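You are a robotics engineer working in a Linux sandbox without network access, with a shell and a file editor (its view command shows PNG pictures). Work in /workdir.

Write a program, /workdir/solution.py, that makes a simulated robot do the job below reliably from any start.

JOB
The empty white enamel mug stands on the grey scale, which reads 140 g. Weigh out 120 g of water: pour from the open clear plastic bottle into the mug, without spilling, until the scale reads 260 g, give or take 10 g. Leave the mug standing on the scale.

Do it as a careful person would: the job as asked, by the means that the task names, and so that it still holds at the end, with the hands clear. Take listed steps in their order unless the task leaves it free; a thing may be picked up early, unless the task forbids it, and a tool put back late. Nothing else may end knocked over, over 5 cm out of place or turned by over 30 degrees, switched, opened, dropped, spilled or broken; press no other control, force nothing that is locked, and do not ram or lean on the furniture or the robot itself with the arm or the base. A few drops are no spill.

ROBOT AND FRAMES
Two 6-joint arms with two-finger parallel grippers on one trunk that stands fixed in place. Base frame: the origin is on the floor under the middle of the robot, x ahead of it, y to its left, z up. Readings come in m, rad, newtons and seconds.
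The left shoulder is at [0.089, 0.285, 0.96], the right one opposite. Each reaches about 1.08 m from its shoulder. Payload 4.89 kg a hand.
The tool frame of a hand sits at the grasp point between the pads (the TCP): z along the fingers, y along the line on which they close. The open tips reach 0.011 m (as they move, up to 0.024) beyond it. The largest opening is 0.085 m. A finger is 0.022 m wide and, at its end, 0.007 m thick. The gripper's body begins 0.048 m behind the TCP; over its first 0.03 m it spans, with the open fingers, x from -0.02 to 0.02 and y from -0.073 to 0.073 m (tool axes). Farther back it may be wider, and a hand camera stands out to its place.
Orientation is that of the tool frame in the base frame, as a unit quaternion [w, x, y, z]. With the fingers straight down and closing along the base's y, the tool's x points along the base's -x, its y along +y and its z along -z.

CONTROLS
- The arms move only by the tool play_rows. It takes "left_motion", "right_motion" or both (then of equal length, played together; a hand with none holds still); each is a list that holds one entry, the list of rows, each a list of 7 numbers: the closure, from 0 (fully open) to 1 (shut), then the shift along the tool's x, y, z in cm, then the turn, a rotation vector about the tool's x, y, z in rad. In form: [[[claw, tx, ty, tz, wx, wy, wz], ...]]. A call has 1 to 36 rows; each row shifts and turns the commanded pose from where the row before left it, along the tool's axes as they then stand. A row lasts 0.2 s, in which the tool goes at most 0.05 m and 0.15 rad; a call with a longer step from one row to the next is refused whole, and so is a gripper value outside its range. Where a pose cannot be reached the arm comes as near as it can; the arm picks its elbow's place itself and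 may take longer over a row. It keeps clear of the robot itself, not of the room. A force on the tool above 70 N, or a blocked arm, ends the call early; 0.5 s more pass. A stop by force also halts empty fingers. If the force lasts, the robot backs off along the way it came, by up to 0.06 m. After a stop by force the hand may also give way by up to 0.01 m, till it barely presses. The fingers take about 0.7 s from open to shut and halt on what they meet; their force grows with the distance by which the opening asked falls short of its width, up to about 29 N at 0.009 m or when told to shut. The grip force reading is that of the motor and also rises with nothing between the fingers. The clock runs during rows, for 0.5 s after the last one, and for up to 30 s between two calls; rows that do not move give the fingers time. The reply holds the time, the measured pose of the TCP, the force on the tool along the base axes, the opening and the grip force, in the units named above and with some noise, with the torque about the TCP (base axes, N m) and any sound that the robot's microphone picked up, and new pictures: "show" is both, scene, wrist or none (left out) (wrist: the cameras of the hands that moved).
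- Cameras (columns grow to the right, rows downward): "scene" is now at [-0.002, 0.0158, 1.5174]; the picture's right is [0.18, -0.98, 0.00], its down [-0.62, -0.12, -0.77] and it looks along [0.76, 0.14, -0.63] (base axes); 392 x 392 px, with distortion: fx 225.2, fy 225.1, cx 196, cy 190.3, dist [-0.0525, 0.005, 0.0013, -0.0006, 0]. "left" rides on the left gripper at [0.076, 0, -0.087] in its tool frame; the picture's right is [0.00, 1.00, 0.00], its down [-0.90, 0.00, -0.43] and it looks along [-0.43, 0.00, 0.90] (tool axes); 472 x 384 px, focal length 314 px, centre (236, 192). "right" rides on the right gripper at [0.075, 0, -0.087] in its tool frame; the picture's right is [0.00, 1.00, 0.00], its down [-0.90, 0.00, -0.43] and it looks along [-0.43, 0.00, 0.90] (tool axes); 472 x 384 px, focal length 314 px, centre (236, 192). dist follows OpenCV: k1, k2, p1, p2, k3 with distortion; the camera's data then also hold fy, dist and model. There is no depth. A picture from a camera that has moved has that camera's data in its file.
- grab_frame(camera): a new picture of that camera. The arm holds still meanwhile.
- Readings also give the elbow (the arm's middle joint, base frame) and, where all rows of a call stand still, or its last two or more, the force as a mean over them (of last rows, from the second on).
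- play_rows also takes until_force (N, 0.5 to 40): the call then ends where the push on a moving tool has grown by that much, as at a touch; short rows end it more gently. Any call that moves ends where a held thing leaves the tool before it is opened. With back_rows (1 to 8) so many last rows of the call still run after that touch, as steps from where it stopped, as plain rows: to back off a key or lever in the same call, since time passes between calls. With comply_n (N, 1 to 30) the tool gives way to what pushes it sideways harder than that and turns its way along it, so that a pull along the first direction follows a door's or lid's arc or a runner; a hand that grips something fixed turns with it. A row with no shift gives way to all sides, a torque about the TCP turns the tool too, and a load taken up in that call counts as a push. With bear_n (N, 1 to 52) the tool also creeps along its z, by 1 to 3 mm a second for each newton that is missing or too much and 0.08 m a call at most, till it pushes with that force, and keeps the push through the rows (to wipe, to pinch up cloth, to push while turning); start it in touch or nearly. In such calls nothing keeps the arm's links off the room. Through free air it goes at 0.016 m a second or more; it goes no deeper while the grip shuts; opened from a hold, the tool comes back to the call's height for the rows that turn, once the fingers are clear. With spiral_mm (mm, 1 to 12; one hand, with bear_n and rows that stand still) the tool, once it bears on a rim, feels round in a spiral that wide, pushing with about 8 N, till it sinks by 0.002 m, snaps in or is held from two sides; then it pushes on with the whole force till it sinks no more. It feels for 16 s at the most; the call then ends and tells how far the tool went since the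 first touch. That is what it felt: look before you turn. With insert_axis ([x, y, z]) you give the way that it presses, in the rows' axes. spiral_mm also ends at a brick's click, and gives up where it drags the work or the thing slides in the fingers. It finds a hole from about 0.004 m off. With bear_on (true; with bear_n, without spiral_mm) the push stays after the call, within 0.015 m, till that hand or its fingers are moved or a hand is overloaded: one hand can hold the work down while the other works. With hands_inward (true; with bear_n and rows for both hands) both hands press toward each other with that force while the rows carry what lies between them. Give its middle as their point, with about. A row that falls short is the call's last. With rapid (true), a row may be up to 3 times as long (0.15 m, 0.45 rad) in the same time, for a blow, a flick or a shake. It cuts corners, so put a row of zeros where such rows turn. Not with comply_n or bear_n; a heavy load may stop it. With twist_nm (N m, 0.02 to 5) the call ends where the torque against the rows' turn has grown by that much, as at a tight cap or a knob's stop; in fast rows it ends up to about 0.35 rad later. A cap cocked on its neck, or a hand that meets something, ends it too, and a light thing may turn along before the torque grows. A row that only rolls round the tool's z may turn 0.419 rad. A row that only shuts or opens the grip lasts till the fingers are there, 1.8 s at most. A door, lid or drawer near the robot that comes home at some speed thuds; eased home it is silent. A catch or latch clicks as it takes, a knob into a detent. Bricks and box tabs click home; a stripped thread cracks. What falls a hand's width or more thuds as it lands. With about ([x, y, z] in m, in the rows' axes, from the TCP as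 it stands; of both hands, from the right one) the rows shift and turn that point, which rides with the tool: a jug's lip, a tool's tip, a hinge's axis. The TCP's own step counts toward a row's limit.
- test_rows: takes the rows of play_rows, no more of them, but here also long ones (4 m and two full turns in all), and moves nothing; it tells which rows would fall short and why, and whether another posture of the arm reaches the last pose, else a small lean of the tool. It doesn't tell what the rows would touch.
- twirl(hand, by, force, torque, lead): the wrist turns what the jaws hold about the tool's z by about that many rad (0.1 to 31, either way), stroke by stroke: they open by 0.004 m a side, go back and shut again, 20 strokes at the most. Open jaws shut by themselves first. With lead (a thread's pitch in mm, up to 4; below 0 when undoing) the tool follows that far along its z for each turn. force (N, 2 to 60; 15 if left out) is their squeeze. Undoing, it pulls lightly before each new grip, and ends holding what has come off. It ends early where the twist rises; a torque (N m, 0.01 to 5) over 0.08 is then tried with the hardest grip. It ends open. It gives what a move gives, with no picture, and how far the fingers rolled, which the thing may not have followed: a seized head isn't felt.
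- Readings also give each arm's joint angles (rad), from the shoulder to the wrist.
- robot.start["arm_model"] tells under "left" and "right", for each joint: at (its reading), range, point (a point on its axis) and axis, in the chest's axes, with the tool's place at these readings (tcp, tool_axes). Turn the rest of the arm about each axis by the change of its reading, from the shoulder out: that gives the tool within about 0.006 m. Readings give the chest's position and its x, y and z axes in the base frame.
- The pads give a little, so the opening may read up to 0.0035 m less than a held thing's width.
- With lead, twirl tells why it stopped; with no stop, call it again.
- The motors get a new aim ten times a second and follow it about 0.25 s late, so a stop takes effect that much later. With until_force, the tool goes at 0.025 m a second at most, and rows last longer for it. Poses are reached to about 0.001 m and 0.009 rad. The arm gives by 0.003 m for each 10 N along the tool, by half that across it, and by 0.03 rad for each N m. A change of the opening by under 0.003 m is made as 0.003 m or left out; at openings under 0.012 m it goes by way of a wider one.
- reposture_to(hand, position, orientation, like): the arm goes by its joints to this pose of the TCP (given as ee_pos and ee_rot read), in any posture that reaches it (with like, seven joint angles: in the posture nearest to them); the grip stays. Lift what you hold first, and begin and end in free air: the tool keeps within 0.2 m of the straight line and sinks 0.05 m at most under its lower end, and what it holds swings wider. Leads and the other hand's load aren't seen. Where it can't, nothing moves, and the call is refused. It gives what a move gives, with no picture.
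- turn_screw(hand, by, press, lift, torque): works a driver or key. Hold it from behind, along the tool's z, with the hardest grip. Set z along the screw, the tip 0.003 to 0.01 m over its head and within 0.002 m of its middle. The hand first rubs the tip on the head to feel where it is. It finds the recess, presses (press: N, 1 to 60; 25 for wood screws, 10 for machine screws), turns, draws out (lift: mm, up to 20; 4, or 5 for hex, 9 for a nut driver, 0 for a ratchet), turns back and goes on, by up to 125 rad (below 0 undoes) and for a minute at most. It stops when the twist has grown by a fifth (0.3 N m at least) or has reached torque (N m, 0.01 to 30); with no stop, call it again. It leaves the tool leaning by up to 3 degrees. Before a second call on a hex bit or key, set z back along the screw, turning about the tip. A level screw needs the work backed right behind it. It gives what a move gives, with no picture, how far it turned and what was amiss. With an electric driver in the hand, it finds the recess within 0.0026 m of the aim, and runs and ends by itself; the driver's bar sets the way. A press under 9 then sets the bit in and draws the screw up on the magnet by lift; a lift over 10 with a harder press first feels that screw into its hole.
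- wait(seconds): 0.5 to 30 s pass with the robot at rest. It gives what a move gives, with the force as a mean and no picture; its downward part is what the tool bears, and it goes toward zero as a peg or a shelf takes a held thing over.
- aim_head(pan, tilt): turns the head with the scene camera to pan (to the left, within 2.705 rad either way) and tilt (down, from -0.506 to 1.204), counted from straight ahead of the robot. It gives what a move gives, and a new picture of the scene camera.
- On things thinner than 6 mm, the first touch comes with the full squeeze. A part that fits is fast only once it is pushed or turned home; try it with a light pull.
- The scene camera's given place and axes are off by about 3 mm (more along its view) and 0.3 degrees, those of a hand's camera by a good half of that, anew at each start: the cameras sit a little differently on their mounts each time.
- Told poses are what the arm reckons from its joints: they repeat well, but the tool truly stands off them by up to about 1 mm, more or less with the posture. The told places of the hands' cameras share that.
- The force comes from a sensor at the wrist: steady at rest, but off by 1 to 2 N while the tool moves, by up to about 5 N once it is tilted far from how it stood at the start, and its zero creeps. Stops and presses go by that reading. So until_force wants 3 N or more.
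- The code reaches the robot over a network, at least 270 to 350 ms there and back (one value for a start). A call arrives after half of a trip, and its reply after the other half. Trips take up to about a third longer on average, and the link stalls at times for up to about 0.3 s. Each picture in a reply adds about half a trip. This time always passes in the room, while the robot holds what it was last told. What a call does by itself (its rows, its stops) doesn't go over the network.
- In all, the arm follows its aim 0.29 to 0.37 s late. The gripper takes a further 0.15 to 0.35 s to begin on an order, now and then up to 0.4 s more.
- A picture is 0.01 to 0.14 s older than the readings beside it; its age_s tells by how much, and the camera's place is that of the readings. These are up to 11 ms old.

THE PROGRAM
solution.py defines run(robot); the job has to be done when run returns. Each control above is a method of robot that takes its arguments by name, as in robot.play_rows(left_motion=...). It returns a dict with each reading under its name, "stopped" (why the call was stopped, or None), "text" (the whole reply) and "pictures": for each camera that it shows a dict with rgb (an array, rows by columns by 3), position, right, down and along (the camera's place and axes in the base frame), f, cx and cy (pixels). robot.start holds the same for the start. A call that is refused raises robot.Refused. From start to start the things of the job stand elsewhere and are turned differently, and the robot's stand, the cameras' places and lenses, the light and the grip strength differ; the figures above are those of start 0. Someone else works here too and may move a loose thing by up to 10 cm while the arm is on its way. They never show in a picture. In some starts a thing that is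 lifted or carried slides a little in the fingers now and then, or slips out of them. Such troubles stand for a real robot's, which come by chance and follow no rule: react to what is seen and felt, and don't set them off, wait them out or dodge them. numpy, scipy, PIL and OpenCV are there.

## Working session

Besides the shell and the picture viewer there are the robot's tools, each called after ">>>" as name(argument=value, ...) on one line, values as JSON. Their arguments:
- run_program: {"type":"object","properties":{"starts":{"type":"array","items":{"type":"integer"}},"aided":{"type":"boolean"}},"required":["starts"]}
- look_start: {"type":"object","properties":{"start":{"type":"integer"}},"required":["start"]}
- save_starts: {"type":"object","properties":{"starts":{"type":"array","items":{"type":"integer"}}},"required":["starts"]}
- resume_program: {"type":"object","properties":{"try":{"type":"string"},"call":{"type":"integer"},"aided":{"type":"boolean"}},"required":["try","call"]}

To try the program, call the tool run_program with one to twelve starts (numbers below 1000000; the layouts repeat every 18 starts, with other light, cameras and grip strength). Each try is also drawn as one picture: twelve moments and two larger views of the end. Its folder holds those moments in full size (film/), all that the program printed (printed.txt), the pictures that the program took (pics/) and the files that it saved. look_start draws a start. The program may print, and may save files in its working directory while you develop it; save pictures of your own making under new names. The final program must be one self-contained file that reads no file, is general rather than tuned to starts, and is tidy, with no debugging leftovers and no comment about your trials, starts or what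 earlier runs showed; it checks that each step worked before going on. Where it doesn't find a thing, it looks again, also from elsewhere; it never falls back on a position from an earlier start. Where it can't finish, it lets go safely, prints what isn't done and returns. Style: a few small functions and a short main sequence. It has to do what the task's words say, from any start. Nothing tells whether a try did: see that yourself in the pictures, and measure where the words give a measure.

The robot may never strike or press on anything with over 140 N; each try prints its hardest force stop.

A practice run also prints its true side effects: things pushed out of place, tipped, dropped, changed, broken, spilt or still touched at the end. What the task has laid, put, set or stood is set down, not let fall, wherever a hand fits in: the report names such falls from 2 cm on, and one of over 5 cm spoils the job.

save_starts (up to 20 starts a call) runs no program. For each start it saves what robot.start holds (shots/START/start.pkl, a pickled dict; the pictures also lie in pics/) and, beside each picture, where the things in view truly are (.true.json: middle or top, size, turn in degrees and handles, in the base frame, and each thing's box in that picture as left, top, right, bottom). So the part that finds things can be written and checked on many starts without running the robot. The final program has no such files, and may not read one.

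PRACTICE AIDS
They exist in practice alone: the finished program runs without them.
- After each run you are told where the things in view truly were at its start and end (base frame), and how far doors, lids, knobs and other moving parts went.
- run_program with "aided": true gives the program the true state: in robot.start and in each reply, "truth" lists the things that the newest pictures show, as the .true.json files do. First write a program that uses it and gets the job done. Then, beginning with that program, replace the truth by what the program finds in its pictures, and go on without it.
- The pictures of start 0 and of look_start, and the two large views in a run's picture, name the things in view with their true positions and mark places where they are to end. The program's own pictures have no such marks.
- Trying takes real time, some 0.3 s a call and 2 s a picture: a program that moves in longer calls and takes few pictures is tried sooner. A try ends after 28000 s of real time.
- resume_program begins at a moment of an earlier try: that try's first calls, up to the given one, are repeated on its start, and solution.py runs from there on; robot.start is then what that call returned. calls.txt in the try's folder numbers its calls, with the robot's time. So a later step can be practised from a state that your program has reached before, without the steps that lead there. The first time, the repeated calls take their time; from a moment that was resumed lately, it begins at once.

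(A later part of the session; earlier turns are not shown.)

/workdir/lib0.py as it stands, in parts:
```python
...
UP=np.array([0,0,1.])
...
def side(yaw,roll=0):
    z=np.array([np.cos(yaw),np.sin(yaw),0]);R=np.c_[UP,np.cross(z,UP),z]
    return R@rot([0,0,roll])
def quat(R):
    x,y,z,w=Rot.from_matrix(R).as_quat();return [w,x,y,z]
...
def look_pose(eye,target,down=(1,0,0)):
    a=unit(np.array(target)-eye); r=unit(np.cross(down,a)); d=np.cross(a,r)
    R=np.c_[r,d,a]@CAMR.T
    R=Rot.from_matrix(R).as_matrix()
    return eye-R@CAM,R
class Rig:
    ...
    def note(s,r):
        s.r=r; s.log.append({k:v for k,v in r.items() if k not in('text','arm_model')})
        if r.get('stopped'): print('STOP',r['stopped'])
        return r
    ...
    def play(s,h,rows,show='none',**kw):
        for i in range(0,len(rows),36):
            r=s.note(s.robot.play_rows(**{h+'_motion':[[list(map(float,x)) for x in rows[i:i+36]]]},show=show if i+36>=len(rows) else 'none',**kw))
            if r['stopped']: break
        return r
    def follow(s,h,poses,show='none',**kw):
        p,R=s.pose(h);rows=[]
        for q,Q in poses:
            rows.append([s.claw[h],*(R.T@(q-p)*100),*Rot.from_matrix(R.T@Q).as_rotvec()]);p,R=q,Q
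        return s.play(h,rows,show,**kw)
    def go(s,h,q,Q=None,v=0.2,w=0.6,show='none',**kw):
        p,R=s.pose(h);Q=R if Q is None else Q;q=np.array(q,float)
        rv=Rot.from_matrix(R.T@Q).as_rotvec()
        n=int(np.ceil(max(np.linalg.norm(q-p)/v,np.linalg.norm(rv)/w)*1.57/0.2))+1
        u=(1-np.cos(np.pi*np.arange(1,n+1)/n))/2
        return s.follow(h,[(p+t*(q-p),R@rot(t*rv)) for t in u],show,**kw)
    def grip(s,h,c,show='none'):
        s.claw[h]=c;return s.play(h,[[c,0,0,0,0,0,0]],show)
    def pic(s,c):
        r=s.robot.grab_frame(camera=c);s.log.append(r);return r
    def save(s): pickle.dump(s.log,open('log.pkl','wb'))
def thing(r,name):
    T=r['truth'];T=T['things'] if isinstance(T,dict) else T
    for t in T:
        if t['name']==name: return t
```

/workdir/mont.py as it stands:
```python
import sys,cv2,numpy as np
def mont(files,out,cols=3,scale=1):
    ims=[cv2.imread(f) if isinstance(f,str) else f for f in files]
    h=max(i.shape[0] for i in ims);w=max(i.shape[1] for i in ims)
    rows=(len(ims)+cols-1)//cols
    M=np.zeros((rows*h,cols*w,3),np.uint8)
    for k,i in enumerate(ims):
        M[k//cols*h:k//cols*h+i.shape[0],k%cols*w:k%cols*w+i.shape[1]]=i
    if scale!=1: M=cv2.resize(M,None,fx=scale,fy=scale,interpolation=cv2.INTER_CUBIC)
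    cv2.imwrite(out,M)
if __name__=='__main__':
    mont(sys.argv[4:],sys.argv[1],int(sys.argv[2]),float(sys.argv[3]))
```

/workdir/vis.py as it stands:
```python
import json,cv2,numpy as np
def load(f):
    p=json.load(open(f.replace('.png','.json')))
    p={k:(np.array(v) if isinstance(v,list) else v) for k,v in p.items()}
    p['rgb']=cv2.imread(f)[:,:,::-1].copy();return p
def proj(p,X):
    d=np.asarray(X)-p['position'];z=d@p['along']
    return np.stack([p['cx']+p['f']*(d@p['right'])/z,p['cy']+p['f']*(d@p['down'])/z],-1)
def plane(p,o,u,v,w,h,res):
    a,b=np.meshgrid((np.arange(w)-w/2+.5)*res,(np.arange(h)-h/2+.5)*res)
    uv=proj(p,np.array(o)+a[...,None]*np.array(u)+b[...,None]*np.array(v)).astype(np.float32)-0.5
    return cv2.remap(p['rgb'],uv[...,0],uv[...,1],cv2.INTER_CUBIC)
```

View /workdir/v/a.png

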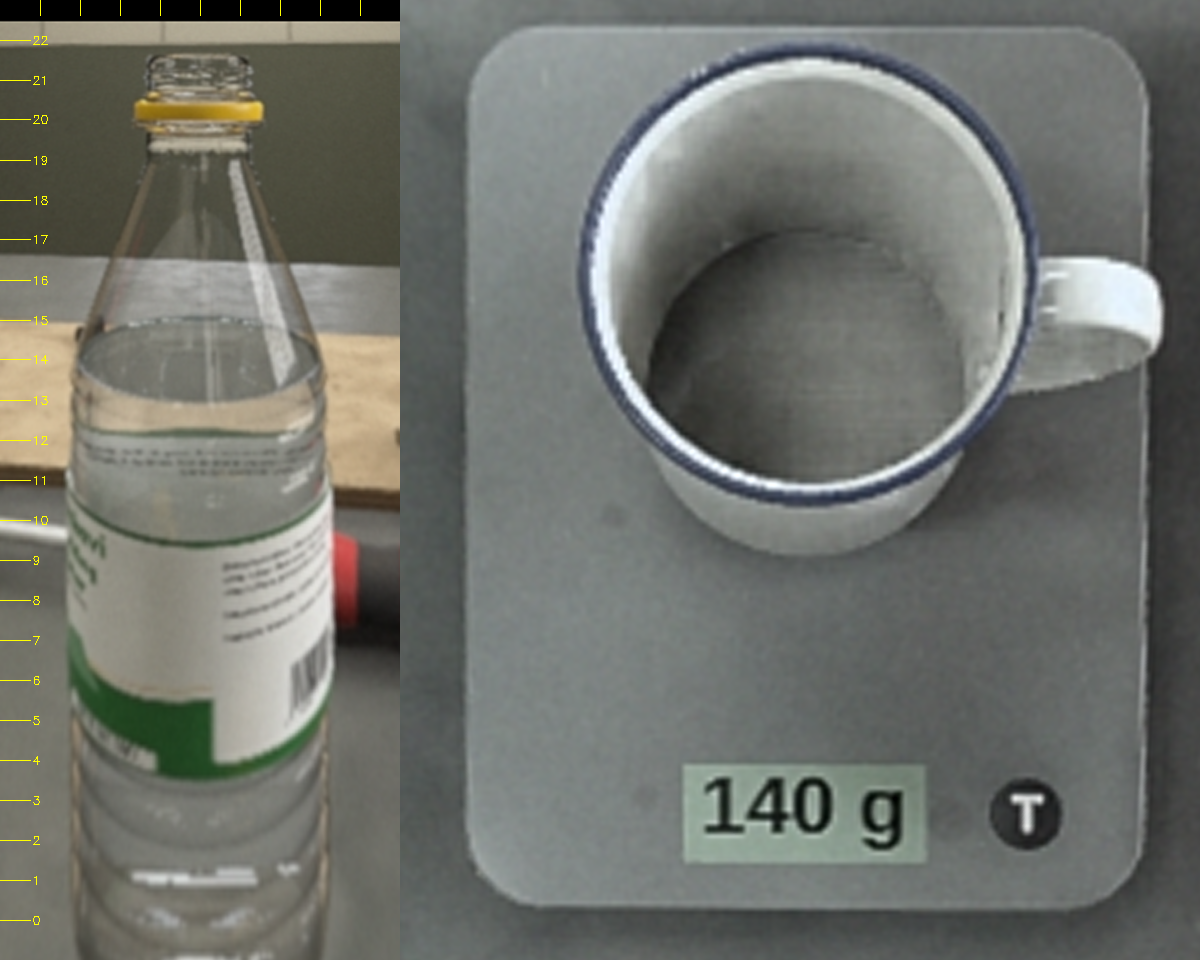

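```bash
cd /workdir; fc-list 2>/dev/null | head; find / -iname "*.ttf" 2>/dev/null | head; python3 - <<'E'
import numpy as np
H=[0,0.008,0.135,0.192,0.213];Rr=[0.025,0.0313,0.0313,0.0112,0.0108]
h=np.linspace(0,0.213,427);r=np.interp(h,H,Rr)
def vol(t):
    t=np.radians(t)
    # lip at (h=.213, u=+r_lip), height = h cos t - u sin t
    lev=0.213*np.cos(t)-0.0108*np.sin(t)
    u0=np.clip((h*np.cos(t)-lev)/np.sin(t)/r,-1,1)
    A=r*r*(np.arccos(u0)-u0*np.sqrt(1-u0*u0))
    return np.trapezoid(A,h)*1e6
print('full',np.trapezoid(np.pi*r*r,h)*1e6,'at .138',np.trapezoid(np.pi*r[h<.138]**2,h[h<.138])*1e6)
for t in range(40,100,3):
    T=np.radians(t)
    out=np.interp(h,[0,.135,.192,.199,.2,.205,.206,.213],[.032,.032,.0125,.0125,.016,.016,.013,.013])
    # underside relative to lip
    dx=(0.213-h)*np.sin(T)-(out-0.0108)*np.cos(T); dz=-(0.213-h)*np.cos(T)-(out-0.0108)*np.sin(T)
    print(t,round(vol(t)),'drop at 30/45mm back',[round(-dz[dx<d].min()*1000) for d in (0.03,0.045)],'foot',round(-dz.min()*1000))
E
cat > e1.py <<'E'
def run(robot):
    g=Rig(robot);g.claw['left']=1
    try: exp(g,robot)
    finally: g.save()
def exp(g,robot):
    g.note(robot.wait(seconds=0.5))
    m=np.array([0.833,-0.114,0.808])
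    yaw=-0.35
    LIP=np.array([0.123,0.0108,0])
    print(side(yaw))
    def pose(t):
        R=side(yaw,np.radians(t));d=side(yaw)[:,1]
        back=np.interp(t,[0,50,65],[0.06,0.025,0.012]);up=np.interp(t,[0,30,50,65,75,85,95],[0.135,0.115,0.075,0.05,0.036,0.028,0.02])
        lip=m-d*back+UP*up
        return lip-R@LIP,R
    g.go('left',*pose(0),v=0.12,show='none')
    g.pic('right')
    g.follow('left',[pose(t) for t in np.linspace(0,60,30)[1:]],show='both');g.pic('right')
    for t in np.arange(62,76,1.0):
        r=g.follow('left',[pose(t-0.5),pose(t)])
        print(t,r['clock'],r['left_contact_force'],r['left_ee_pos'])
        g.pic('right')
    g.pic('left')
E
cat lib0.py e1.py > solution.py
```

```text
full 505.7535733345238 at .138 418.35828716124917
40 502 drop at 30/45mm back [63, 86] foot 177
43 502 drop at 30/45mm back [54, 79] foot 170
46 502 drop at 30/45mm back [47, 73] foot 163
49 501 drop at 30/45mm back [41, 67] foot 156
52 500 drop at 30/45mm back [36, 59] foot 148
55 499 drop at 30/45mm back [32, 53] foot 140
58 498 drop at 30/45mm back [29, 47] foot 131
61 495 drop at 30/45mm back [25, 42] foot 122
64 489 drop at 30/45mm back [22, 37] foot 112
67 481 drop at 30/45mm back [20, 33] foot 103
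70 468 drop at 30/45mm back [17, 29] foot 93
73 450 drop at 30/45mm back [15, 26] foot 83
76 423 drop at 30/45mm back [13, 23] foot 72
79 381 drop at 30/45mm back [11, 20] foot 61
82 319 drop at 30/45mm back [9, 17] foot 51
85 251 drop at 30/45mm back [8, 14] foot 40
88 180 drop at 30/45mm back [6, 11] foot 29
91 114 drop at 30/45mm back [5, 9] foot 20
94 56 drop at 30/45mm back [5, 6] foot 16
97 19 drop at 30/45mm back [4, 4] foot 12
```

```bash
cd /workdir; cat > e1.py <<'E'
def run(robot):
    g=Rig(robot);g.claw['left']=1
    try: exp(g,robot)
    finally: g.save()
def exp(g,robot):
    g.note(robot.wait(seconds=0.5))
    m=np.array([0.833,-0.114,0.808])
    yaw=-0.35
    LIP=np.array([0.123,0.0108,0])
    def pose(t):
        R=side(yaw,np.radians(t));d=side(yaw)[:,1]
        back=np.interp(t,[0,30,62],[0.12,0.06,0.012]);up=np.interp(t,[0,15,30,45,60,67,76,85],[0.16,0.158,0.142,0.112,0.072,0.05,0.03,0.022])
        lip=m-d*back+UP*up
        return lip-R@LIP,R
    g.go('left',*pose(0),v=0.12,show='none')
    g.pic('right')
    g.follow('left',[pose(t) for t in np.linspace(0,64,30)[1:]],show='both');g.pic('right')
    for t in np.r_[66,68,70,np.arange(71,82,1.0)]:
        r=g.follow('left',[pose(t-0.5),pose(t)])
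        print(t,r['clock'],r['left_contact_force'],r['left_ee_pos'])
        g.pic('right')
    for i in range(6):
        r=g.note(robot.wait(seconds=0.5));print(r['clock'],r['left_contact_force']);g.pic('right')
    g.pic('left')
    g.follow('left',[pose(t) for t in np.linspace(81,60,10)[1:]]);g.pic('right')
E
cat lib0.py e1.py > solution.py
```

```text
(no output)
```

>>> resume_program(try="002_start0", call=19)

```text
start 0: the program ran to its end; ended at 96 s after 48 calls; force stops 0; side effects: water bottle tipped; water bottle is still touched; picture: runs/003_start0/film.png
truly, at the start (base frame, m): water bottle middle [0.886, 0.397, 0.816], turned -147.0 degrees; enamel mug middle [0.833, -0.13, 0.768], turned -90.0 degrees; scrap scale tare button middle [0.729, -0.17, 0.729], slid to -0.0 (shut 0.0, open 0.002); lid middle [0.8, 0.33, 0.716], turned -90.0 degrees; copper wire ball middle [0.721, 0.637, 0.728], turned -62.0 degrees; copper lead snip middle [0.751, 0.051, 0.712], turned -70.0 degrees
truly, at the end (base frame, m): water bottle middle [0.872, -0.01, 0.836], turned 173.0 degrees; enamel mug middle [0.833, -0.13, 0.768], turned -90.0 degrees; long bolt middle [0.816, 0.088, 0.714], turned 132.0 degrees; scrap scale tare button middle [0.729, -0.17, 0.729], slid to -0.0 (shut 0.0, open 0.002); scrap scale middle [0.815, -0.115, 0.719], turned -90.0 degrees; copper lead snip middle [0.751, 0.051, 0.712], turned -70.0 degrees; pliers handle middle [1.069, -0.062, 0.721], turned to 0.0 degrees (shut 0.0, open 32.0); finished copper bundle middle [0.8, -0.31, 0.737], turned -105.0 degrees; copper bin middle [0.82, -0.305, 0.752], turned -90.0 degrees; combination pliers middle [1.115, -0.072, 0.72], turned -138.0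 degrees; finished copper bundle middle [0.885, -0.3, 0.737], turned -80.0 degrees; plastic bin middle [0.82, -0.475, 0.752], turned -90.0 degrees; basin middle [0.842, -0.102, 0.419], turned -90.0 degrees
truly, parts that move: scrap scale tare button slides from 0 (shut) to 2 (open) mm: -0 at the start, -0 to -0 on the way, -0 at the end; pliers handle turns from 0 (shut) to 32 (open) degrees: 0 at the start, 0 to 0 on the way, 0 at the end
66.0 57.0 [-0.3, 0.2, -4.9] [0.8772, 0.0076, 0.8207]
68.0 58.9 [-0.9, 0.4, -5.2] [0.8784, 0.0076, 0.8198]
70.0 60.8 [-0.9, -0.5, -4.8] [0.8774, 0.0092, 0.8197]
71.0 62.6 [-0.8, -0.3, -5.2] [0.8785, 0.0095, 0.8183]
72.0 64.4 [-0.2, -0.1, -5.2] [0.8784, 0.0106, 0.8198]
73.0 66.2 [-0.8, -0.2, -4.8] [0.8785, 0.0108, 0.8188]
74.0 68.1 [-0.5, -0.3, -5.4] [0.8786, 0.0108, 0.8192]
75.0 69.9 [0.0, -0.1, -5.1] [0.8785, 0.0118, 0.8185]
76.0 71.8 [-0.5, -0.6, -5.1] [0.8793, 0.0122, 0.8184]
77.0 73.6 [-0.5, -0.1, -5.1] [0.8792, 0.0121, 0.8204]
78.0 75.5 [-0.6, 0.0, -5.2] [0.8788, 0.012, 0.8213]
79.0 77.3 [-0.3, -0.3, -5.0] [0.8788, 0.0123, 0.8225]
80.0 79.2 [-0.7, -0.5, -5.1] [0.8793, 0.0132, 0.8231]
81.0 81.0 [-0.7, -0.4, -4.8] [0.8799, 0.0134, 0.8255]
82.7 [-0.8, -0.3, -5.0]
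84.5 [-0.6, -0.3, -4.8]
86.2 [-0.7, -0.2, -4.7]
87.9 [-0.9, -0.4, -4.7]
89.7 [-0.5, -0.3, -4.9]
91.5 [-0.7, -0.3, -4.8]
```

```bash
cd /workdir; ls runs/003_start0/pics/*.png | xargs -n1 basename | tr '\n' ' '; python3 - <<'E'
import glob,cv2,numpy as np
from mont import mont
F=sorted(glob.glob('runs/003_start0/pics/*right.png'))
F=F[-22:]
ims=[]
for f in F:
    im=np.ascontiguousarray(cv2.imread(f)[90:384,130:400][::-1,::-1]);cv2.putText(im,f[-13:-10],(2,290),0,0.5,(0,255,255));ims.append(im)
mont(ims,'v/a.png',6)
E
```

```text
031_right.png 032_left.png 032_scene.png 033_right.png 035_right.png 037_right.png 040_right.png 042_right.png 044_right.png 047_right.png 049_right.png 051_right.png 054_right.png 056_right.png 058_right.png 061_right.png 063_right.png 065_right.png 068_right.png 070_right.png 072_right.png 075_right.png 077_right.png 079_right.png 080_left.png 083_right.png 
```

View /workdir/v/a.png

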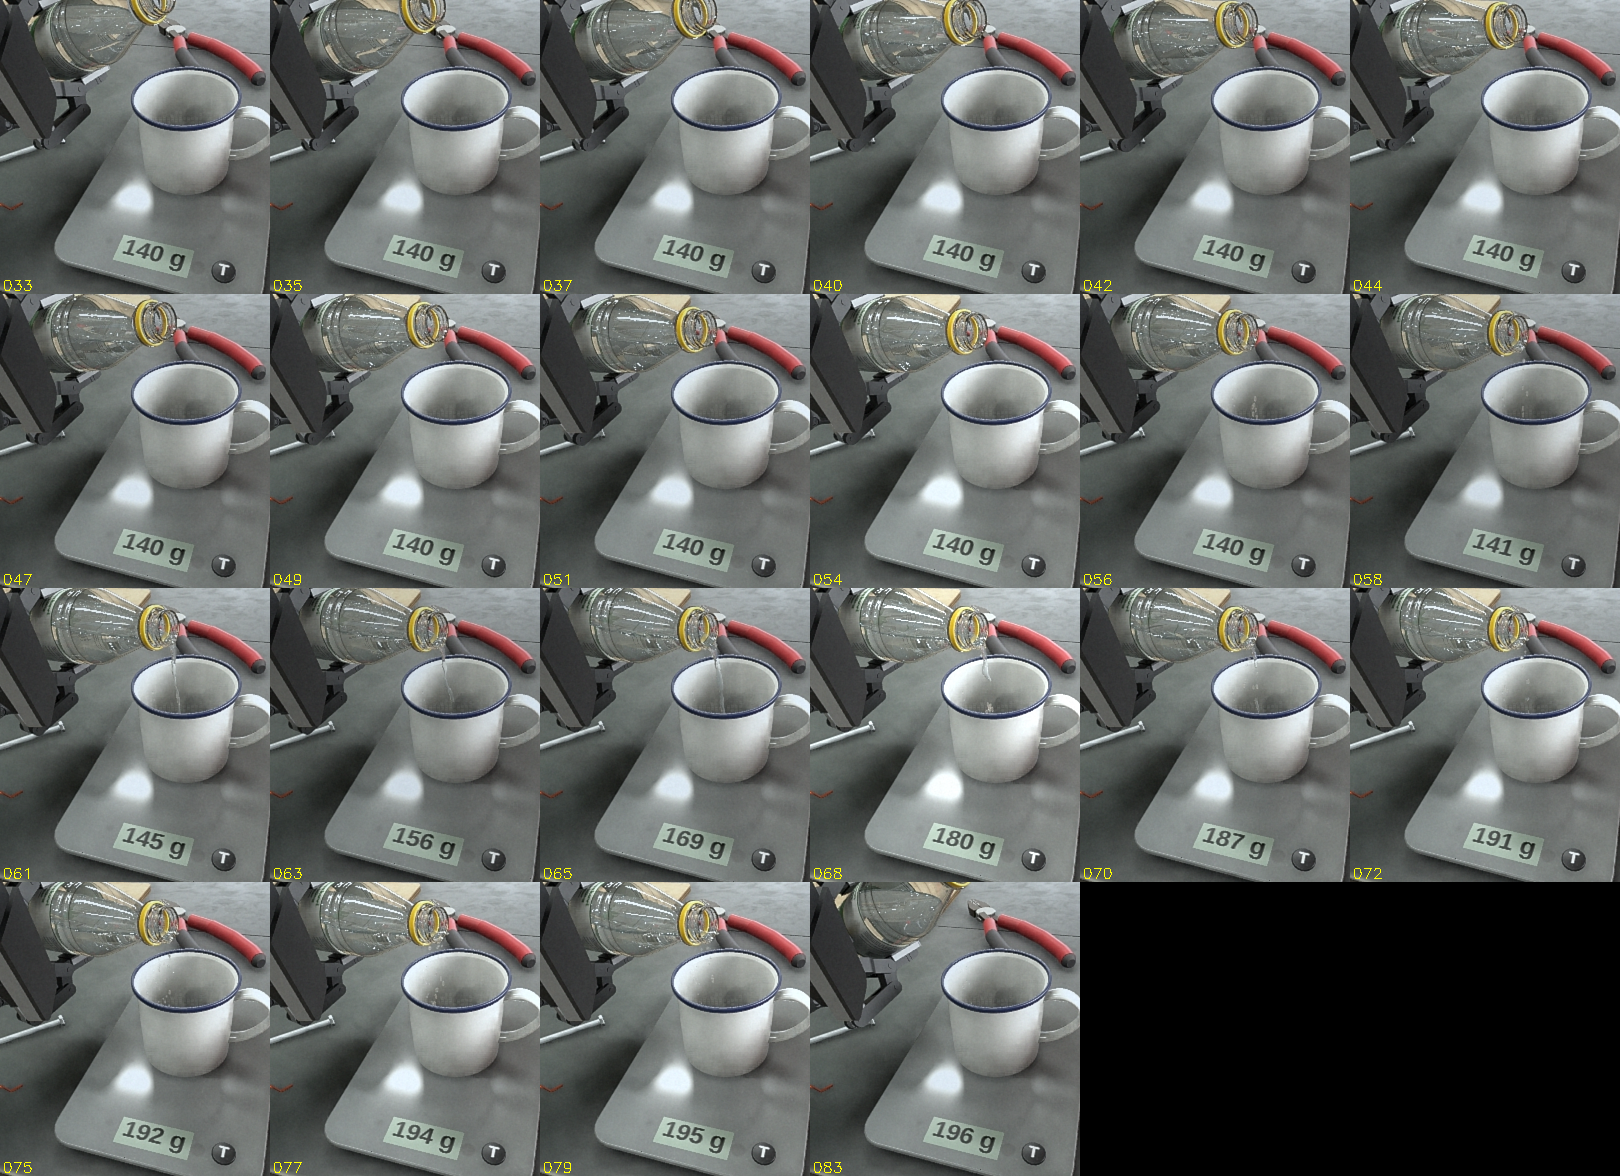

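```bash
cd /workdir; cat > e2.py <<'E'
def run(robot):
    g=Rig(robot)
    try: exp(g,robot)
    finally: g.save()
def bt(r):
    t=thing(r,'water bottle');return t and (t['centre'],t['yaw'],t['tilt'])
def exp(g,robot):
    b=np.array(thing(robot.start,'water bottle')['centre']);m=np.array(thing(robot.start,'enamel mug')['centre'])+[0,0.016,0.04]
    g.go('right',*look_pose(np.array([0.68,-0.2,1.17]),[0.86,-0.2,0.75]),show='wrist')
    g.go('right',*look_pose(m+[-0.1,0,0.27],m+[-0.04,0,-0.04]),show='wrist')
    for e in ([-0.22,-0.05,0.15],[-0.26,-0.12,0.11],[-0.11,-0.18,0.15],[-0.17,-0.12,0.16]):
        r=g.go('right',*look_pose(m+e,m+[-0.05,0.01,-0.02],down=(-e[0],-e[1],0)),show='wrist')
    print('mug',m,thing(r,'enamel mug')['centre'])
    R=side(0)
    r=g.note(robot.reposture_to(hand='left',position=[0.52,0.25,1.0],orientation=quat(R),like=[0,0.1,0,2.4,1.0,-1.57,0]))
    print(r['left_joint angles'])
    r=g.go('left',[0.52,0.25,0.845],side(-0.05),show='wrist');print('survey',bt(r))
    for d in (0.16,0.07,0.0):
        for k in range(3):
            yaw=np.arctan2(b[1]-0.285,b[0]-0.09);R=side(yaw);z=R[:,2];b[2]=0.798
            r=g.go('left',b-d*z+[0,0,0.042],R,v=0.2 if d>0.1 else 0.1,show='wrist');print(d,bt(r))
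            nb=np.array(bt(r)[0])
            if np.linalg.norm((nb-b)[:2])<0.004: break
            print('MOVED');b=nb
            if d<0.1: g.go('left',g.pose('left')[0]-z*0.09)
    g.go('left',b,R,v=0.1)
    f0=g.note(robot.wait(seconds=1))['left_mean force']
    r=g.grip('left',1,show='wrist');print(r['left_opening'],r['left_gripper_force'],bt(r))
    r=g.go('left',b+[0,0,0.045],R,v=0.05,show='wrist');print('lifted',bt(r),r['left_ee_pos'],r['left_opening'])
    f1=g.note(robot.wait(seconds=1))['left_mean force']
    W=(f0[2]-f1[2])/9.81*1000;print('weight',W)
    R0=R
    yaw=-0.25
    LIP=np.array([0.125,0.0108,0])
    def pose(t):
        R=side(yaw,np.radians(t));d=side(yaw)[:,1]
        back=np.interp(t,[0,30,58],[0.12,0.06,0.012]);up=np.interp(t,[0,15,30,45,60,67,76,85],[0.16,0.158,0.142,0.112,0.072,0.05,0.03,0.022])
        lip=m-d*back+UP*up
        return lip-R@LIP,R
    def rep(tag):
        r=g.pic('right');t=thing(r,'water bottle');p,R=g.pose('left')
        print(tag,g.r['clock'],g.r['left_opening'],t and (R.T@(np.array(t['centre'])-p)),t and t['tilt'],'elbow',g.r['left_joint angles'][3],thing(r,'enamel mug')['centre'])
    g.go('left',*pose(0),v=0.12);rep(0)
    g.follow('left',[pose(t) for t in np.linspace(0,50,20)[1:]]);rep(50)
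    tilt=lambda V:np.interp(V,[19,56,114,180,251,319,381,423,450,468,481,489,495],[97,94,91,88,85,82,79,76,73,70,67,64,61])
    t0=tilt(W-28)-2;t1=tilt(W-28-125)+0.7
    g.follow('left',[pose(t) for t in np.linspace(50,t0,12)[1:]]);rep(t0)
    T=np.r_[np.arange(t0,t1,0.8),[t1]*5]
    for a,t in zip(T,T[1:]):
        (p,R),(q,Q)=pose(a),pose(t)
        row=np.r_[R.T@(q-p)*100,Rot.from_matrix(R.T@Q).as_rotvec()]
        r=g.play('left',[[1,*row]]);rep(round(t,1))
    g.follow('left',[pose(t) for t in np.linspace(t1,50,12)[1:]]);rep(50)
    g.follow('left',[pose(t) for t in np.linspace(50,0,14)[1:]]);rep(0)
    r=g.go('left',b+[0,0,0.045],R0,v=0.12,show='wrist');print('back',bt(r),r['left_ee_pos'])
    r=g.go('left',b-[0,0,0.01],R0,v=0.05,until_force=4,show='wrist');print('down',bt(r),r['left_ee_pos'],r['left_contact_force'])
    g.grip('left',0)
    r=g.go('left',b-R0[:,2]*0.12+[0,0,0.04],R0,v=0.1,show='wrist');print('end',bt(r))
E
cat lib0.py e2.py > solution.py
```

```text
(no output)
```

>>> run_program(starts=[3,16,8], aided=true)

```text
start 3: the program ran to its end; ended at 110 s after 62 calls; force stops 0; side effects: none; picture: runs/004_start3/film.png
truly, at the start (base frame, m): water bottle middle [0.994, 0.225, 0.816], turned -70.0 degrees; enamel mug middle [0.933, -0.23, 0.768], turned -90.0 degrees
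truly, at the end (base frame, m): water bottle middle [0.995, 0.225, 0.816], turned -69.0 degrees; enamel mug middle [0.933, -0.23, 0.768], turned -90.0 degrees; lid middle [0.9, 0.23, 0.716], turned -90.0 degrees; scrap scale tare button middle [0.829, -0.27, 0.729], slid to -0.0 (shut 0.0, open 0.002); scrap scale middle [0.915, -0.215, 0.719], turned -90.0 degrees; finished copper bundle middle [0.9, -0.41, 0.737], turned -105.0 degrees; copper bin middle [0.92, -0.405, 0.752], turned -90.0 degrees; long flat screwdriver middle [1.096, 0.32, 0.726], turned 85.0 degrees; copper lead snip middle [0.821, 0.032, 0.712], turned 0.0 degrees; finished copper bundle middle [0.985, -0.4, 0.737], turned -80.0 degrees; long bolt middle [0.916, -0.013, 0.714], turned 132.0 degrees; copper lead snip middle [0.851, -0.049, 0.712], turned -70.0 degrees; spring clip middle [1.213, 0.208, 0.726], turned -60.0 degrees; plastic bin middle [0.92, -0.575, 0.752], turned -90.0 degrees; pliers handle middle [1.169, -0.162, 0.721], turned to 0.0 degrees (shut 0.0, open 32.0); combination pliers middle [1.215, -0.172, 0.72], turned -138.0 degrees
truly, parts that move: scrap scale tare button slides from 0 (shut) to 2 (open) mm: -0 at the start, -0 to -0 on the way, -0 at the end; pliers handle turns from 0 (shut) to 32 (open) degrees: 0 at the start, 0 to 0 on the way, 0 at the end
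mug [ 0.933 -0.214  0.808] [0.933, -0.23, 0.768]
[0.155, -0.068, 0.0, 2.45, 0.812, -1.724, -0.003]
survey ([0.994, 0.225, 0.816], -70.0, 0)
0.16 ([0.994, 0.225, 0.816], -70.0, 0)
0.07 ([0.994, 0.225, 0.816], -70.0, 0)
0.0 ([0.994, 0.225, 0.816], -70.0, 0)
0.0596 39.4 ([0.995, 0.225, 0.816], -70.0, 0)
lifted ([0.995, 0.225, 0.861], -70.0, 0) [0.9945, 0.2253, 0.8429] 0.0596
weight 447.5025484199796
0 50.5 0.0596 [ 0.0187 -0.0005  0.0008] 0 elbow 0.459 [0.933, -0.23, 0.768]
50 55.8 0.0596 [ 0.0184 -0.0006  0.0008] 50 elbow 0.463 [0.933, -0.23, 0.768]
74.24981797000146 59.6 0.0596 [0.0187 0.0003 0.001 ] 74 elbow 0.468 [0.933, -0.23, 0.768]
75.0 61.3 0.0596 [ 0.0186 -0.      0.0008] 75 elbow 0.475 [0.933, -0.23, 0.768]
75.8 63.1 0.0596 [ 0.0185 -0.0001  0.0007] 76 elbow 0.473 [0.933, -0.23, 0.768]
76.6 64.8 0.0596 [ 0.0186 -0.0001  0.0007] 77 elbow 0.469 [0.933, -0.23, 0.768]
77.4 66.5 0.0596 [ 0.0185 -0.0004  0.0005] 77 elbow 0.476 [0.933, -0.23, 0.768]
78.2 68.2 0.0596 [0.0185 0.0008 0.0005] 78 elbow 0.473 [0.933, -0.23, 0.768]
79.0 70.0 0.0596 [ 0.0186 -0.0005  0.0004] 79 elbow 0.476 [0.933, -0.23, 0.768]
79.8 71.7 0.0596 [0.0184 0.0003 0.0004] 80 elbow 0.473 [0.933, -0.23, 0.768]
80.6 73.4 0.0596 [0.0183 0.0001 0.001 ] 81 elbow 0.485 [0.933, -0.23, 0.768]
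81.4 75.2 0.0596 [0.0182 0.0001 0.0011] 81 elbow 0.482 [0.933, -0.23, 0.768]
82.2 76.8 0.0596 [0.0178 0.0004 0.001 ] 82 elbow 0.492 [0.933, -0.23, 0.768]
83.0 78.5 0.0596 [ 0.018  -0.0002  0.0008] 83 elbow 0.489 [0.933, -0.23, 0.768]
83.8 80.2 0.0596 [ 0.018  -0.0001  0.0008] 84 elbow 0.487 [0.933, -0.23, 0.768]
83.8 81.9 0.0596 [ 0.018  -0.0001  0.0008] 84 elbow 0.487 [0.933, -0.23, 0.768]
83.8 83.5 0.0596 [ 0.018  -0.0001  0.0008] 84 elbow 0.487 [0.933, -0.23, 0.768]
83.8 85.2 0.0596 [ 0.018  -0.0001  0.0008] 84 elbow 0.487 [0.933, -0.23, 0.768]
83.8 86.9 0.0596 [0.018  0.     0.0008] 84 elbow 0.487 [0.933, -0.23, 0.768]
50 90.7 0.0596 [0.0185 0.0004 0.0009] 50 elbow 0.457 [0.933, -0.23, 0.768]
0 94.7 0.0596 [0.019  0.0001 0.0009] 0 elbow 0.452 [0.933, -0.23, 0.768]
back ([0.994, 0.226, 0.861], -70.0, 0) [0.9927, 0.2256, 0.8429]
STOP stopped in row 9 (left hand): the force on the tool changed by as much as was asked; the commanded pose now lies on the row's line, as far along as the tool got
down ([0.995, 0.225, 0.817], -69.0, 0) [0.9938, 0.2247, 0.7982] [2.1, -3.1, -2.3]
end ([0.995, 0.225, 0.816], -69.0, 0)

start 16: the program ran to its end; ended at 122 s after 78 calls; force stops 0; side effects: none; picture: runs/004_start16/film.png
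truly, at the start (base frame, m): water bottle middle [0.912, 0.113, 0.816], turned -167.0 degrees; enamel mug middle [0.883, -0.23, 0.768], turned -90.0 degrees; scrap scale tare button middle [0.779, -0.27, 0.729], slid to -0.0 (shut 0.0, open 0.002)
truly, at the end (base frame, m): water bottle middle [0.913, 0.113, 0.816], turned -176.0 degrees; enamel mug middle [0.883, -0.23, 0.768], turned -90.0 degrees; lid middle [0.85, 0.23, 0.716], turned -90.0 degrees; copper lead snip middle [0.771, 0.032, 0.712], turned 0.0 degrees; scrap scale tare button middle [0.779, -0.27, 0.729], slid to -0.0 (shut 0.0, open 0.002); scrap scale middle [0.865, -0.215, 0.719], turned -90.0 degrees; long bolt middle [0.866, -0.012, 0.714], turned 132.0 degrees; copper lead snip middle [0.801, -0.049, 0.712], turned -70.0 degrees; finished copper bundle middle [0.85, -0.41, 0.737], turned -105.0 degrees; copper bin middle [0.87, -0.405, 0.752], turned -90.0 degrees; finished copper bundle middle [0.935, -0.4, 0.737], turned -80.0 degrees; long flat screwdriver middle [1.046, 0.32, 0.726], turned 85.0 degrees; plastic bin middle [0.87, -0.575, 0.752], turned -90.0 degrees; spring clip middle [1.163, 0.208, 0.726], turned -60.0 degrees; pliers handle middle [1.119, -0.162, 0.721], turned to 0.0 degrees (shut 0.0, open 32.0); combination pliers middle [1.165, -0.172, 0.72], turned -138.0 degrees
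truly, parts that move: scrap scale tare button slides from 0 (shut) to 2 (open) mm: -0 at the start, -0 to -0 on the way, -0 at the end; pliers handle turns from 0 (shut) to 32 (open) degrees: 0 at the start, 0 to 0 on the way, 0 at the end
5478710891555 58.6 0.0584 [ 0.0172  0.0001 -0.0001] 65 elbow 0.791 [0.883, -0.23, 0.768]
66.3 60.4 0.0584 [ 0.0167  0.0006 -0.0002] 66 elbow 0.787 [0.883, -0.23, 0.768]
67.1 62.1 0.0584 [ 0.0171 -0.0004 -0.0006] 67 elbow 0.791 [0.883, -0.23, 0.768]
67.9 63.9 0.0584 [ 0.0176  0.0006 -0.0002] 68 elbow 0.791 [0.883, -0.23, 0.768]
68.7 65.6 0.0584 [ 0.0174  0.0001 -0.0006] 69 elbow 0.794 [0.883, -0.23, 0.768]
69.5 67.4 0.0584 [0.0172 0.0002 0.0002] 69 elbow 0.796 [0.883, -0.23, 0.768]
70.3 69.1 0.0584 [0.017  0.     0.0002] 70 elbow 0.794 [0.883, -0.23, 0.768]
71.1 70.9 0.0584 [ 0.017  -0.0002 -0.    ] 71 elbow 0.799 [0.883, -0.23, 0.768]
71.9 72.6 0.0584 [ 0.0169 -0.0003 -0.0001] 72 elbow 0.798 [0.883, -0.23, 0.768]
72.7 74.4 0.0584 [ 0.017   0.     -0.0007] 73 elbow 0.799 [0.883, -0.23, 0.768]
73.5 76.1 0.0584 [ 0.0165  0.     -0.0001] 73 elbow 0.798 [0.883, -0.23, 0.768]
74.3 77.9 0.0584 [ 0.0164  0.     -0.0002] 74 elbow 0.794 [0.883, -0.23, 0.768]
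75.1 79.6 0.0584 [0.0175 0.0003 0.0003] 75 elbow 0.801 [0.883, -0.23, 0.768]
75.9 81.4 0.0584 [0.0173 0.0001 0.0003] 76 elbow 0.799 [0.883, -0.23, 0.768]
76.7 83.1 0.0584 [0.0172 0.0001 0.    ] 77 elbow 0.798 [0.883, -0.23, 0.768]
77.5 84.9 0.0584 [ 0.0172 -0.      0.0001] 78 elbow 0.803 [0.883, -0.23, 0.768]
78.3 86.6 0.0584 [ 0.0169  0.0007 -0.0002] 78 elbow 0.801 [0.883, -0.23, 0.768]
79.1 88.4 0.0584 [ 0.017   0.0005 -0.0001] 79 elbow 0.803 [0.883, -0.23, 0.768]
79.9 90.1 0.0584 [ 0.0168  0.0006 -0.0002] 80 elbow 0.801 [0.883, -0.23, 0.768]
80.7 91.8 0.0584 [ 0.017   0.0001 -0.0002] 81 elbow 0.803 [0.883, -0.23, 0.768]
81.0 93.6 0.0584 [ 0.0169  0.0002 -0.0002] 81 elbow 0.803 [0.883, -0.23, 0.768]
81.0 95.3 0.0584 [ 0.0169  0.0002 -0.0002] 81 elbow 0.803 [0.883, -0.23, 0.768]
81.0 97.1 0.0584 [ 0.0169  0.0002 -0.0002] 81 elbow 0.803 [0.883, -0.23, 0.768]
81.0 98.8 0.0584 [ 0.0169  0.0003 -0.0002] 81 elbow 0.803 [0.883, -0.23, 0.768]
81.0 100.6 0.0584 [ 0.0169  0.0002 -0.0002] 81 elbow 0.803 [0.883, -0.23, 0.768]
50 104.3 0.0584 [ 0.0172 -0.0003 -0.0006] 50 elbow 0.792 [0.883, -0.23, 0.768]
0 108.5 0.0584 [0.0171 0.0004 0.0006] 0 elbow 0.796 [0.883, -0.23, 0.768]
back ([0.912, 0.113, 0.859], -176.0, 0) [0.9121, 0.1126, 0.8422]
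STOP stopped in row 9 (left hand): the force on the tool changed by as much as was asked; the commanded pose now lies on the row's line, as far along as the tool got
down ([0.913, 0.113, 0.817], -176.0, 0) [0.9129, 0.1128, 0.7996] [1.4, 3.3, -5.8]
end ([0.913, 0.113, 0.816], -176.0, 0)

start 8: the program ran to its end; ended at 123 s after 90 calls; force stops 0; side effects: none; picture: runs/004_start8/film.png
truly, at the start (base frame, m): water bottle middle [0.857, 0.182, 0.816], turned 116.0 degrees; enamel mug middle [0.933, -0.18, 0.768], turned -90.0 degrees; scrap scale tare button middle [0.829, -0.22, 0.729], slid to -0.0 (shut 0.0, open 0.002); lid middle [0.9, 0.28, 0.716], turned -90.0 degrees; copper lead snip middle [0.821, 0.082, 0.712], turned 0.0 degrees; scrap scale middle [0.915, -0.165, 0.719], turned -90.0 degrees
truly, at the end (base frame, m): water bottle middle [0.858, 0.182, 0.816], turned 116.0 degrees; enamel mug middle [0.933, -0.18, 0.768], turned -90.0 degrees; scrap scale tare button middle [0.829, -0.22, 0.729], slid to -0.0 (shut 0.0, open 0.002); copper lead snip middle [0.821, 0.082, 0.712], turned 0.0 degrees; scrap scale middle [0.915, -0.165, 0.719], turned -90.0 degrees; lid middle [0.9, 0.28, 0.716], turned -90.0 degrees; finished copper bundle middle [0.9, -0.36, 0.737], turned -105.0 degrees; copper bin middle [0.92, -0.355, 0.752], turned -90.0 degrees; copper lead snip middle [0.851, 0.001, 0.712], turned -70.0 degrees; finished copper bundle middle [0.985, -0.35, 0.737], turned -80.0 degrees; long bolt middle [0.916, 0.037, 0.714], turned 132.0 degrees; plastic bin middle [0.92, -0.525, 0.752], turned -90.0 degrees; long flat screwdriver middle [1.096, 0.37, 0.726], turned 85.0 degrees; pliers handle middle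 [1.169, -0.112, 0.721], turned to 0.0 degrees (shut 0.0, open 32.0); combination pliers middle [1.215, -0.122, 0.72], turned -138.0 degrees
truly, parts that move: scrap scale tare button slides from 0 (shut) to 2 (open) mm: -0 at the start, -0 to -0 on the way, -0 at the end; pliers handle turns from 0 (shut) to 32 (open) degrees: 0 at the start, 0 to 0 on the way, 0 at the end
-0.18, 0.768]
63.8 64.5 0.0604 [ 0.0186 -0.0001  0.001 ] 64 elbow 0.691 [0.933, -0.18, 0.768]
64.6 66.1 0.0604 [ 0.0182 -0.0004  0.0011] 64 elbow 0.691 [0.933, -0.18, 0.768]
65.4 67.7 0.0604 [ 0.0184 -0.0005  0.0007] 65 elbow 0.693 [0.933, -0.18, 0.768]
66.2 69.2 0.0604 [ 0.0188 -0.0004  0.0007] 66 elbow 0.695 [0.933, -0.18, 0.768]
67.0 70.8 0.0604 [ 0.0185 -0.0005  0.0011] 67 elbow 0.695 [0.933, -0.18, 0.768]
67.8 72.3 0.0604 [ 0.0184 -0.0007  0.001 ] 68 elbow 0.696 [0.933, -0.18, 0.768]
68.6 73.9 0.0604 [ 0.0182 -0.0007  0.0005] 69 elbow 0.698 [0.933, -0.18, 0.768]
69.4 75.4 0.0604 [ 0.0182 -0.0008  0.0005] 69 elbow 0.698 [0.933, -0.18, 0.768]
70.2 77.0 0.0604 [0.0186 0.0002 0.0014] 70 elbow 0.7 [0.933, -0.18, 0.768]
71.0 78.5 0.0604 [0.0185 0.0001 0.0014] 71 elbow 0.7 [0.933, -0.18, 0.768]
71.8 80.1 0.0604 [ 0.0186 -0.0002  0.0011] 72 elbow 0.702 [0.933, -0.18, 0.768]
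72.6 81.7 0.0604 [ 0.0185 -0.0003  0.001 ] 72 elbow 0.7 [0.933, -0.18, 0.768]
73.4 83.2 0.0604 [ 0.0185 -0.0005  0.001 ] 73 elbow 0.7 [0.933, -0.18, 0.768]
74.2 84.8 0.0604 [ 0.0187 -0.0004  0.001 ] 74 elbow 0.7 [0.933, -0.18, 0.768]
75.0 86.3 0.0604 [ 0.0187 -0.      0.0014] 75 elbow 0.703 [0.933, -0.18, 0.768]
75.8 87.9 0.0604 [ 0.0186 -0.0001  0.0013] 76 elbow 0.705 [0.933, -0.18, 0.768]
76.6 89.4 0.0604 [ 0.0186 -0.0002  0.0014] 77 elbow 0.705 [0.933, -0.18, 0.768]
77.4 91.0 0.0604 [0.0186 0.0002 0.0011] 77 elbow 0.705 [0.933, -0.18, 0.768]
78.2 92.5 0.0604 [ 0.0185 -0.0004  0.0008] 78 elbow 0.709 [0.933, -0.18, 0.768]
79.0 94.1 0.0604 [ 0.0184 -0.0006  0.0008] 79 elbow 0.709 [0.933, -0.18, 0.768]
79.5 95.7 0.0604 [ 0.0185 -0.0001  0.0006] 80 elbow 0.709 [0.933, -0.18, 0.768]
79.5 97.2 0.0604 [ 0.0185 -0.0002  0.0006] 79 elbow 0.709 [0.933, -0.18, 0.768]
79.5 98.7 0.0604 [ 0.0185 -0.0002  0.0006] 79 elbow 0.709 [0.933, -0.18, 0.768]
79.5 100.3 0.0604 [ 0.0185 -0.0002  0.0006] 79 elbow 0.709 [0.933, -0.18, 0.768]
79.5 101.8 0.0604 [ 0.0185 -0.0002  0.0006] 79 elbow 0.709 [0.933, -0.18, 0.768]
50 105.4 0.0604 [ 0.0178 -0.      0.0005] 50 elbow 0.688 [0.933, -0.18, 0.768]
0 109.4 0.0604 [0.0191 0.0001 0.0007] 0 elbow 0.693 [0.933, -0.18, 0.768]
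back ([0.858, 0.182, 0.862], 116.0, 0) [0.8566, 0.1821, 0.8429]
STOP stopped in row 9 (left hand): the force on the tool changed by as much as was asked; the commanded pose now lies on the row's line, as far along as the tool got
down ([0.859, 0.182, 0.817], 116.0, 0) [0.8576, 0.1823, 0.7981] [1.1, -2.4, -5.2]
end ([0.858, 0.182, 0.816], 116.0, 0)
```

```bash
cd /workdir; grep -h -e weight -e lifted -e MOVED runs/004_*/printed.txt; python3 - <<'E'
import glob,cv2,numpy as np
from mont import mont
ims=[]
for s in (3,16,8):
    F=sorted(glob.glob(f'runs/004_start{s}/pics/*right.png'))
    ims+=[F[i] for i in (3,4,5,6,-4,-2)]
mont(ims,'v/a.png',6,0.62)
E
```

```text
lifted ([0.912, 0.113, 0.861], -167.0, 1) [0.9116, 0.1127, 0.8424] 0.06
weight 506.6258919469928
lifted ([0.995, 0.225, 0.861], -70.0, 0) [0.9945, 0.2253, 0.8429] 0.0596
weight 447.5025484199796
lifted ([0.858, 0.182, 0.861], 116.0, 0) [0.8566, 0.1822, 0.8424] 0.0604
weight 537.2069317023445
```

View /workdir/v/a.png

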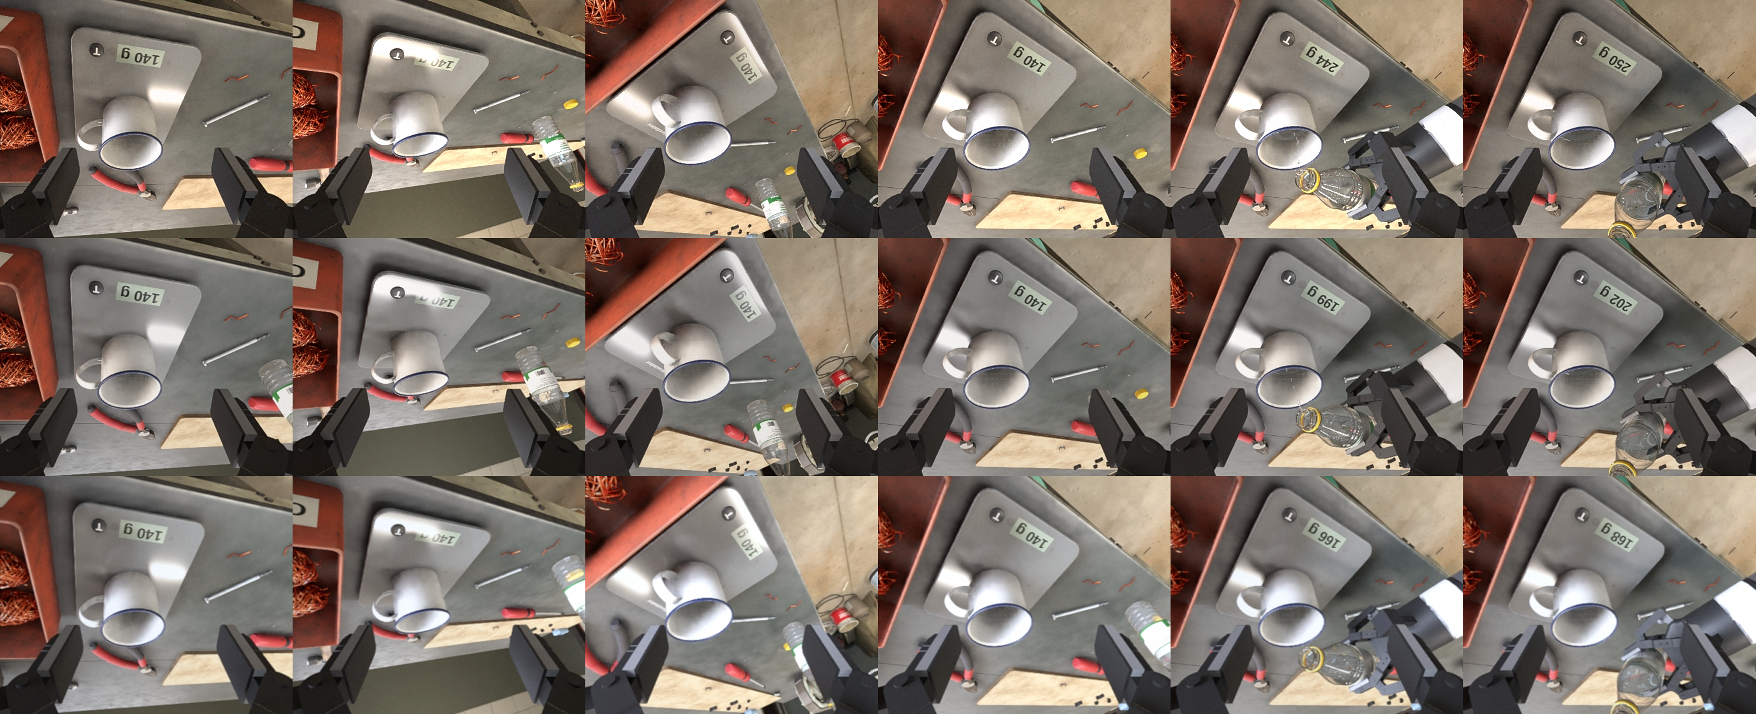

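```bash
cd /workdir; sed -n 5,14p runs/004_start16/printed.txt | cut -c1-150; cat > disp0.py <<'E'
import glob,cv2,numpy as np,pickle
from vis import *
from mont import mont
runs={'003_start0':[0.833,-0.114],'004_start3':[0.933,-0.214],'004_start16':[0.883,-0.214],'004_start8':[0.933,-0.164]}
out=[];ims=[]
for r,m in runs.items():
    F=sorted(glob.glob(f'runs/{r}/pics/*right.png'))
    F=F[11:] if r[2]=='3' else F[6:]
    for f in F:
        p=load(f);im=plane(p,[m[0]-0.101,m[1]-0.001,0.728],[0,-1,0],[-1,0,0],160,80,0.0005)
        out.append((f,im));j=im[10:70,10:150,::-1].copy();cv2.putText(j,str(len(out)-1),(0,58),0,0.4,(0,255,255));ims.append(j)
pickle.dump(out,open('disp0.pkl','wb'));mont(ims,'v/a.png',10)
E
python3 disp0.py
```

```text
0.07 ([0.912, 0.113, 0.816], -167.0, 0)
0.0 ([0.912, 0.113, 0.816], -167.0, 0)
0.06 36.0 ([0.913, 0.114, 0.816], -167.0, 0)
lifted ([0.912, 0.113, 0.861], -167.0, 1) [0.9116, 0.1127, 0.8424] 0.06
weight 506.6258919469928
0 49.5 0.0588 [ 0.0165 -0.0004 -0.0002] 1 elbow 0.789 [0.883, -0.23, 0.768]
50 54.9 0.0584 [ 0.0165 -0.0002 -0.0004] 50 elbow 0.789 [0.883, -0.23, 0.768]
65.5478710891555 58.6 0.0584 [ 0.0172  0.0001 -0.0001] 65 elbow 0.791 [0.883, -0.23, 0.768]
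66.3 60.4 0.0584 [ 0.0167  0.0006 -0.0002] 66 elbow 0.787 [0.883, -0.23, 0.768]
67.1 62.1 0.0584 [ 0.0171 -0.0004 -0.0006] 67 elbow 0.791 [0.883, -0.23, 0.768]
```

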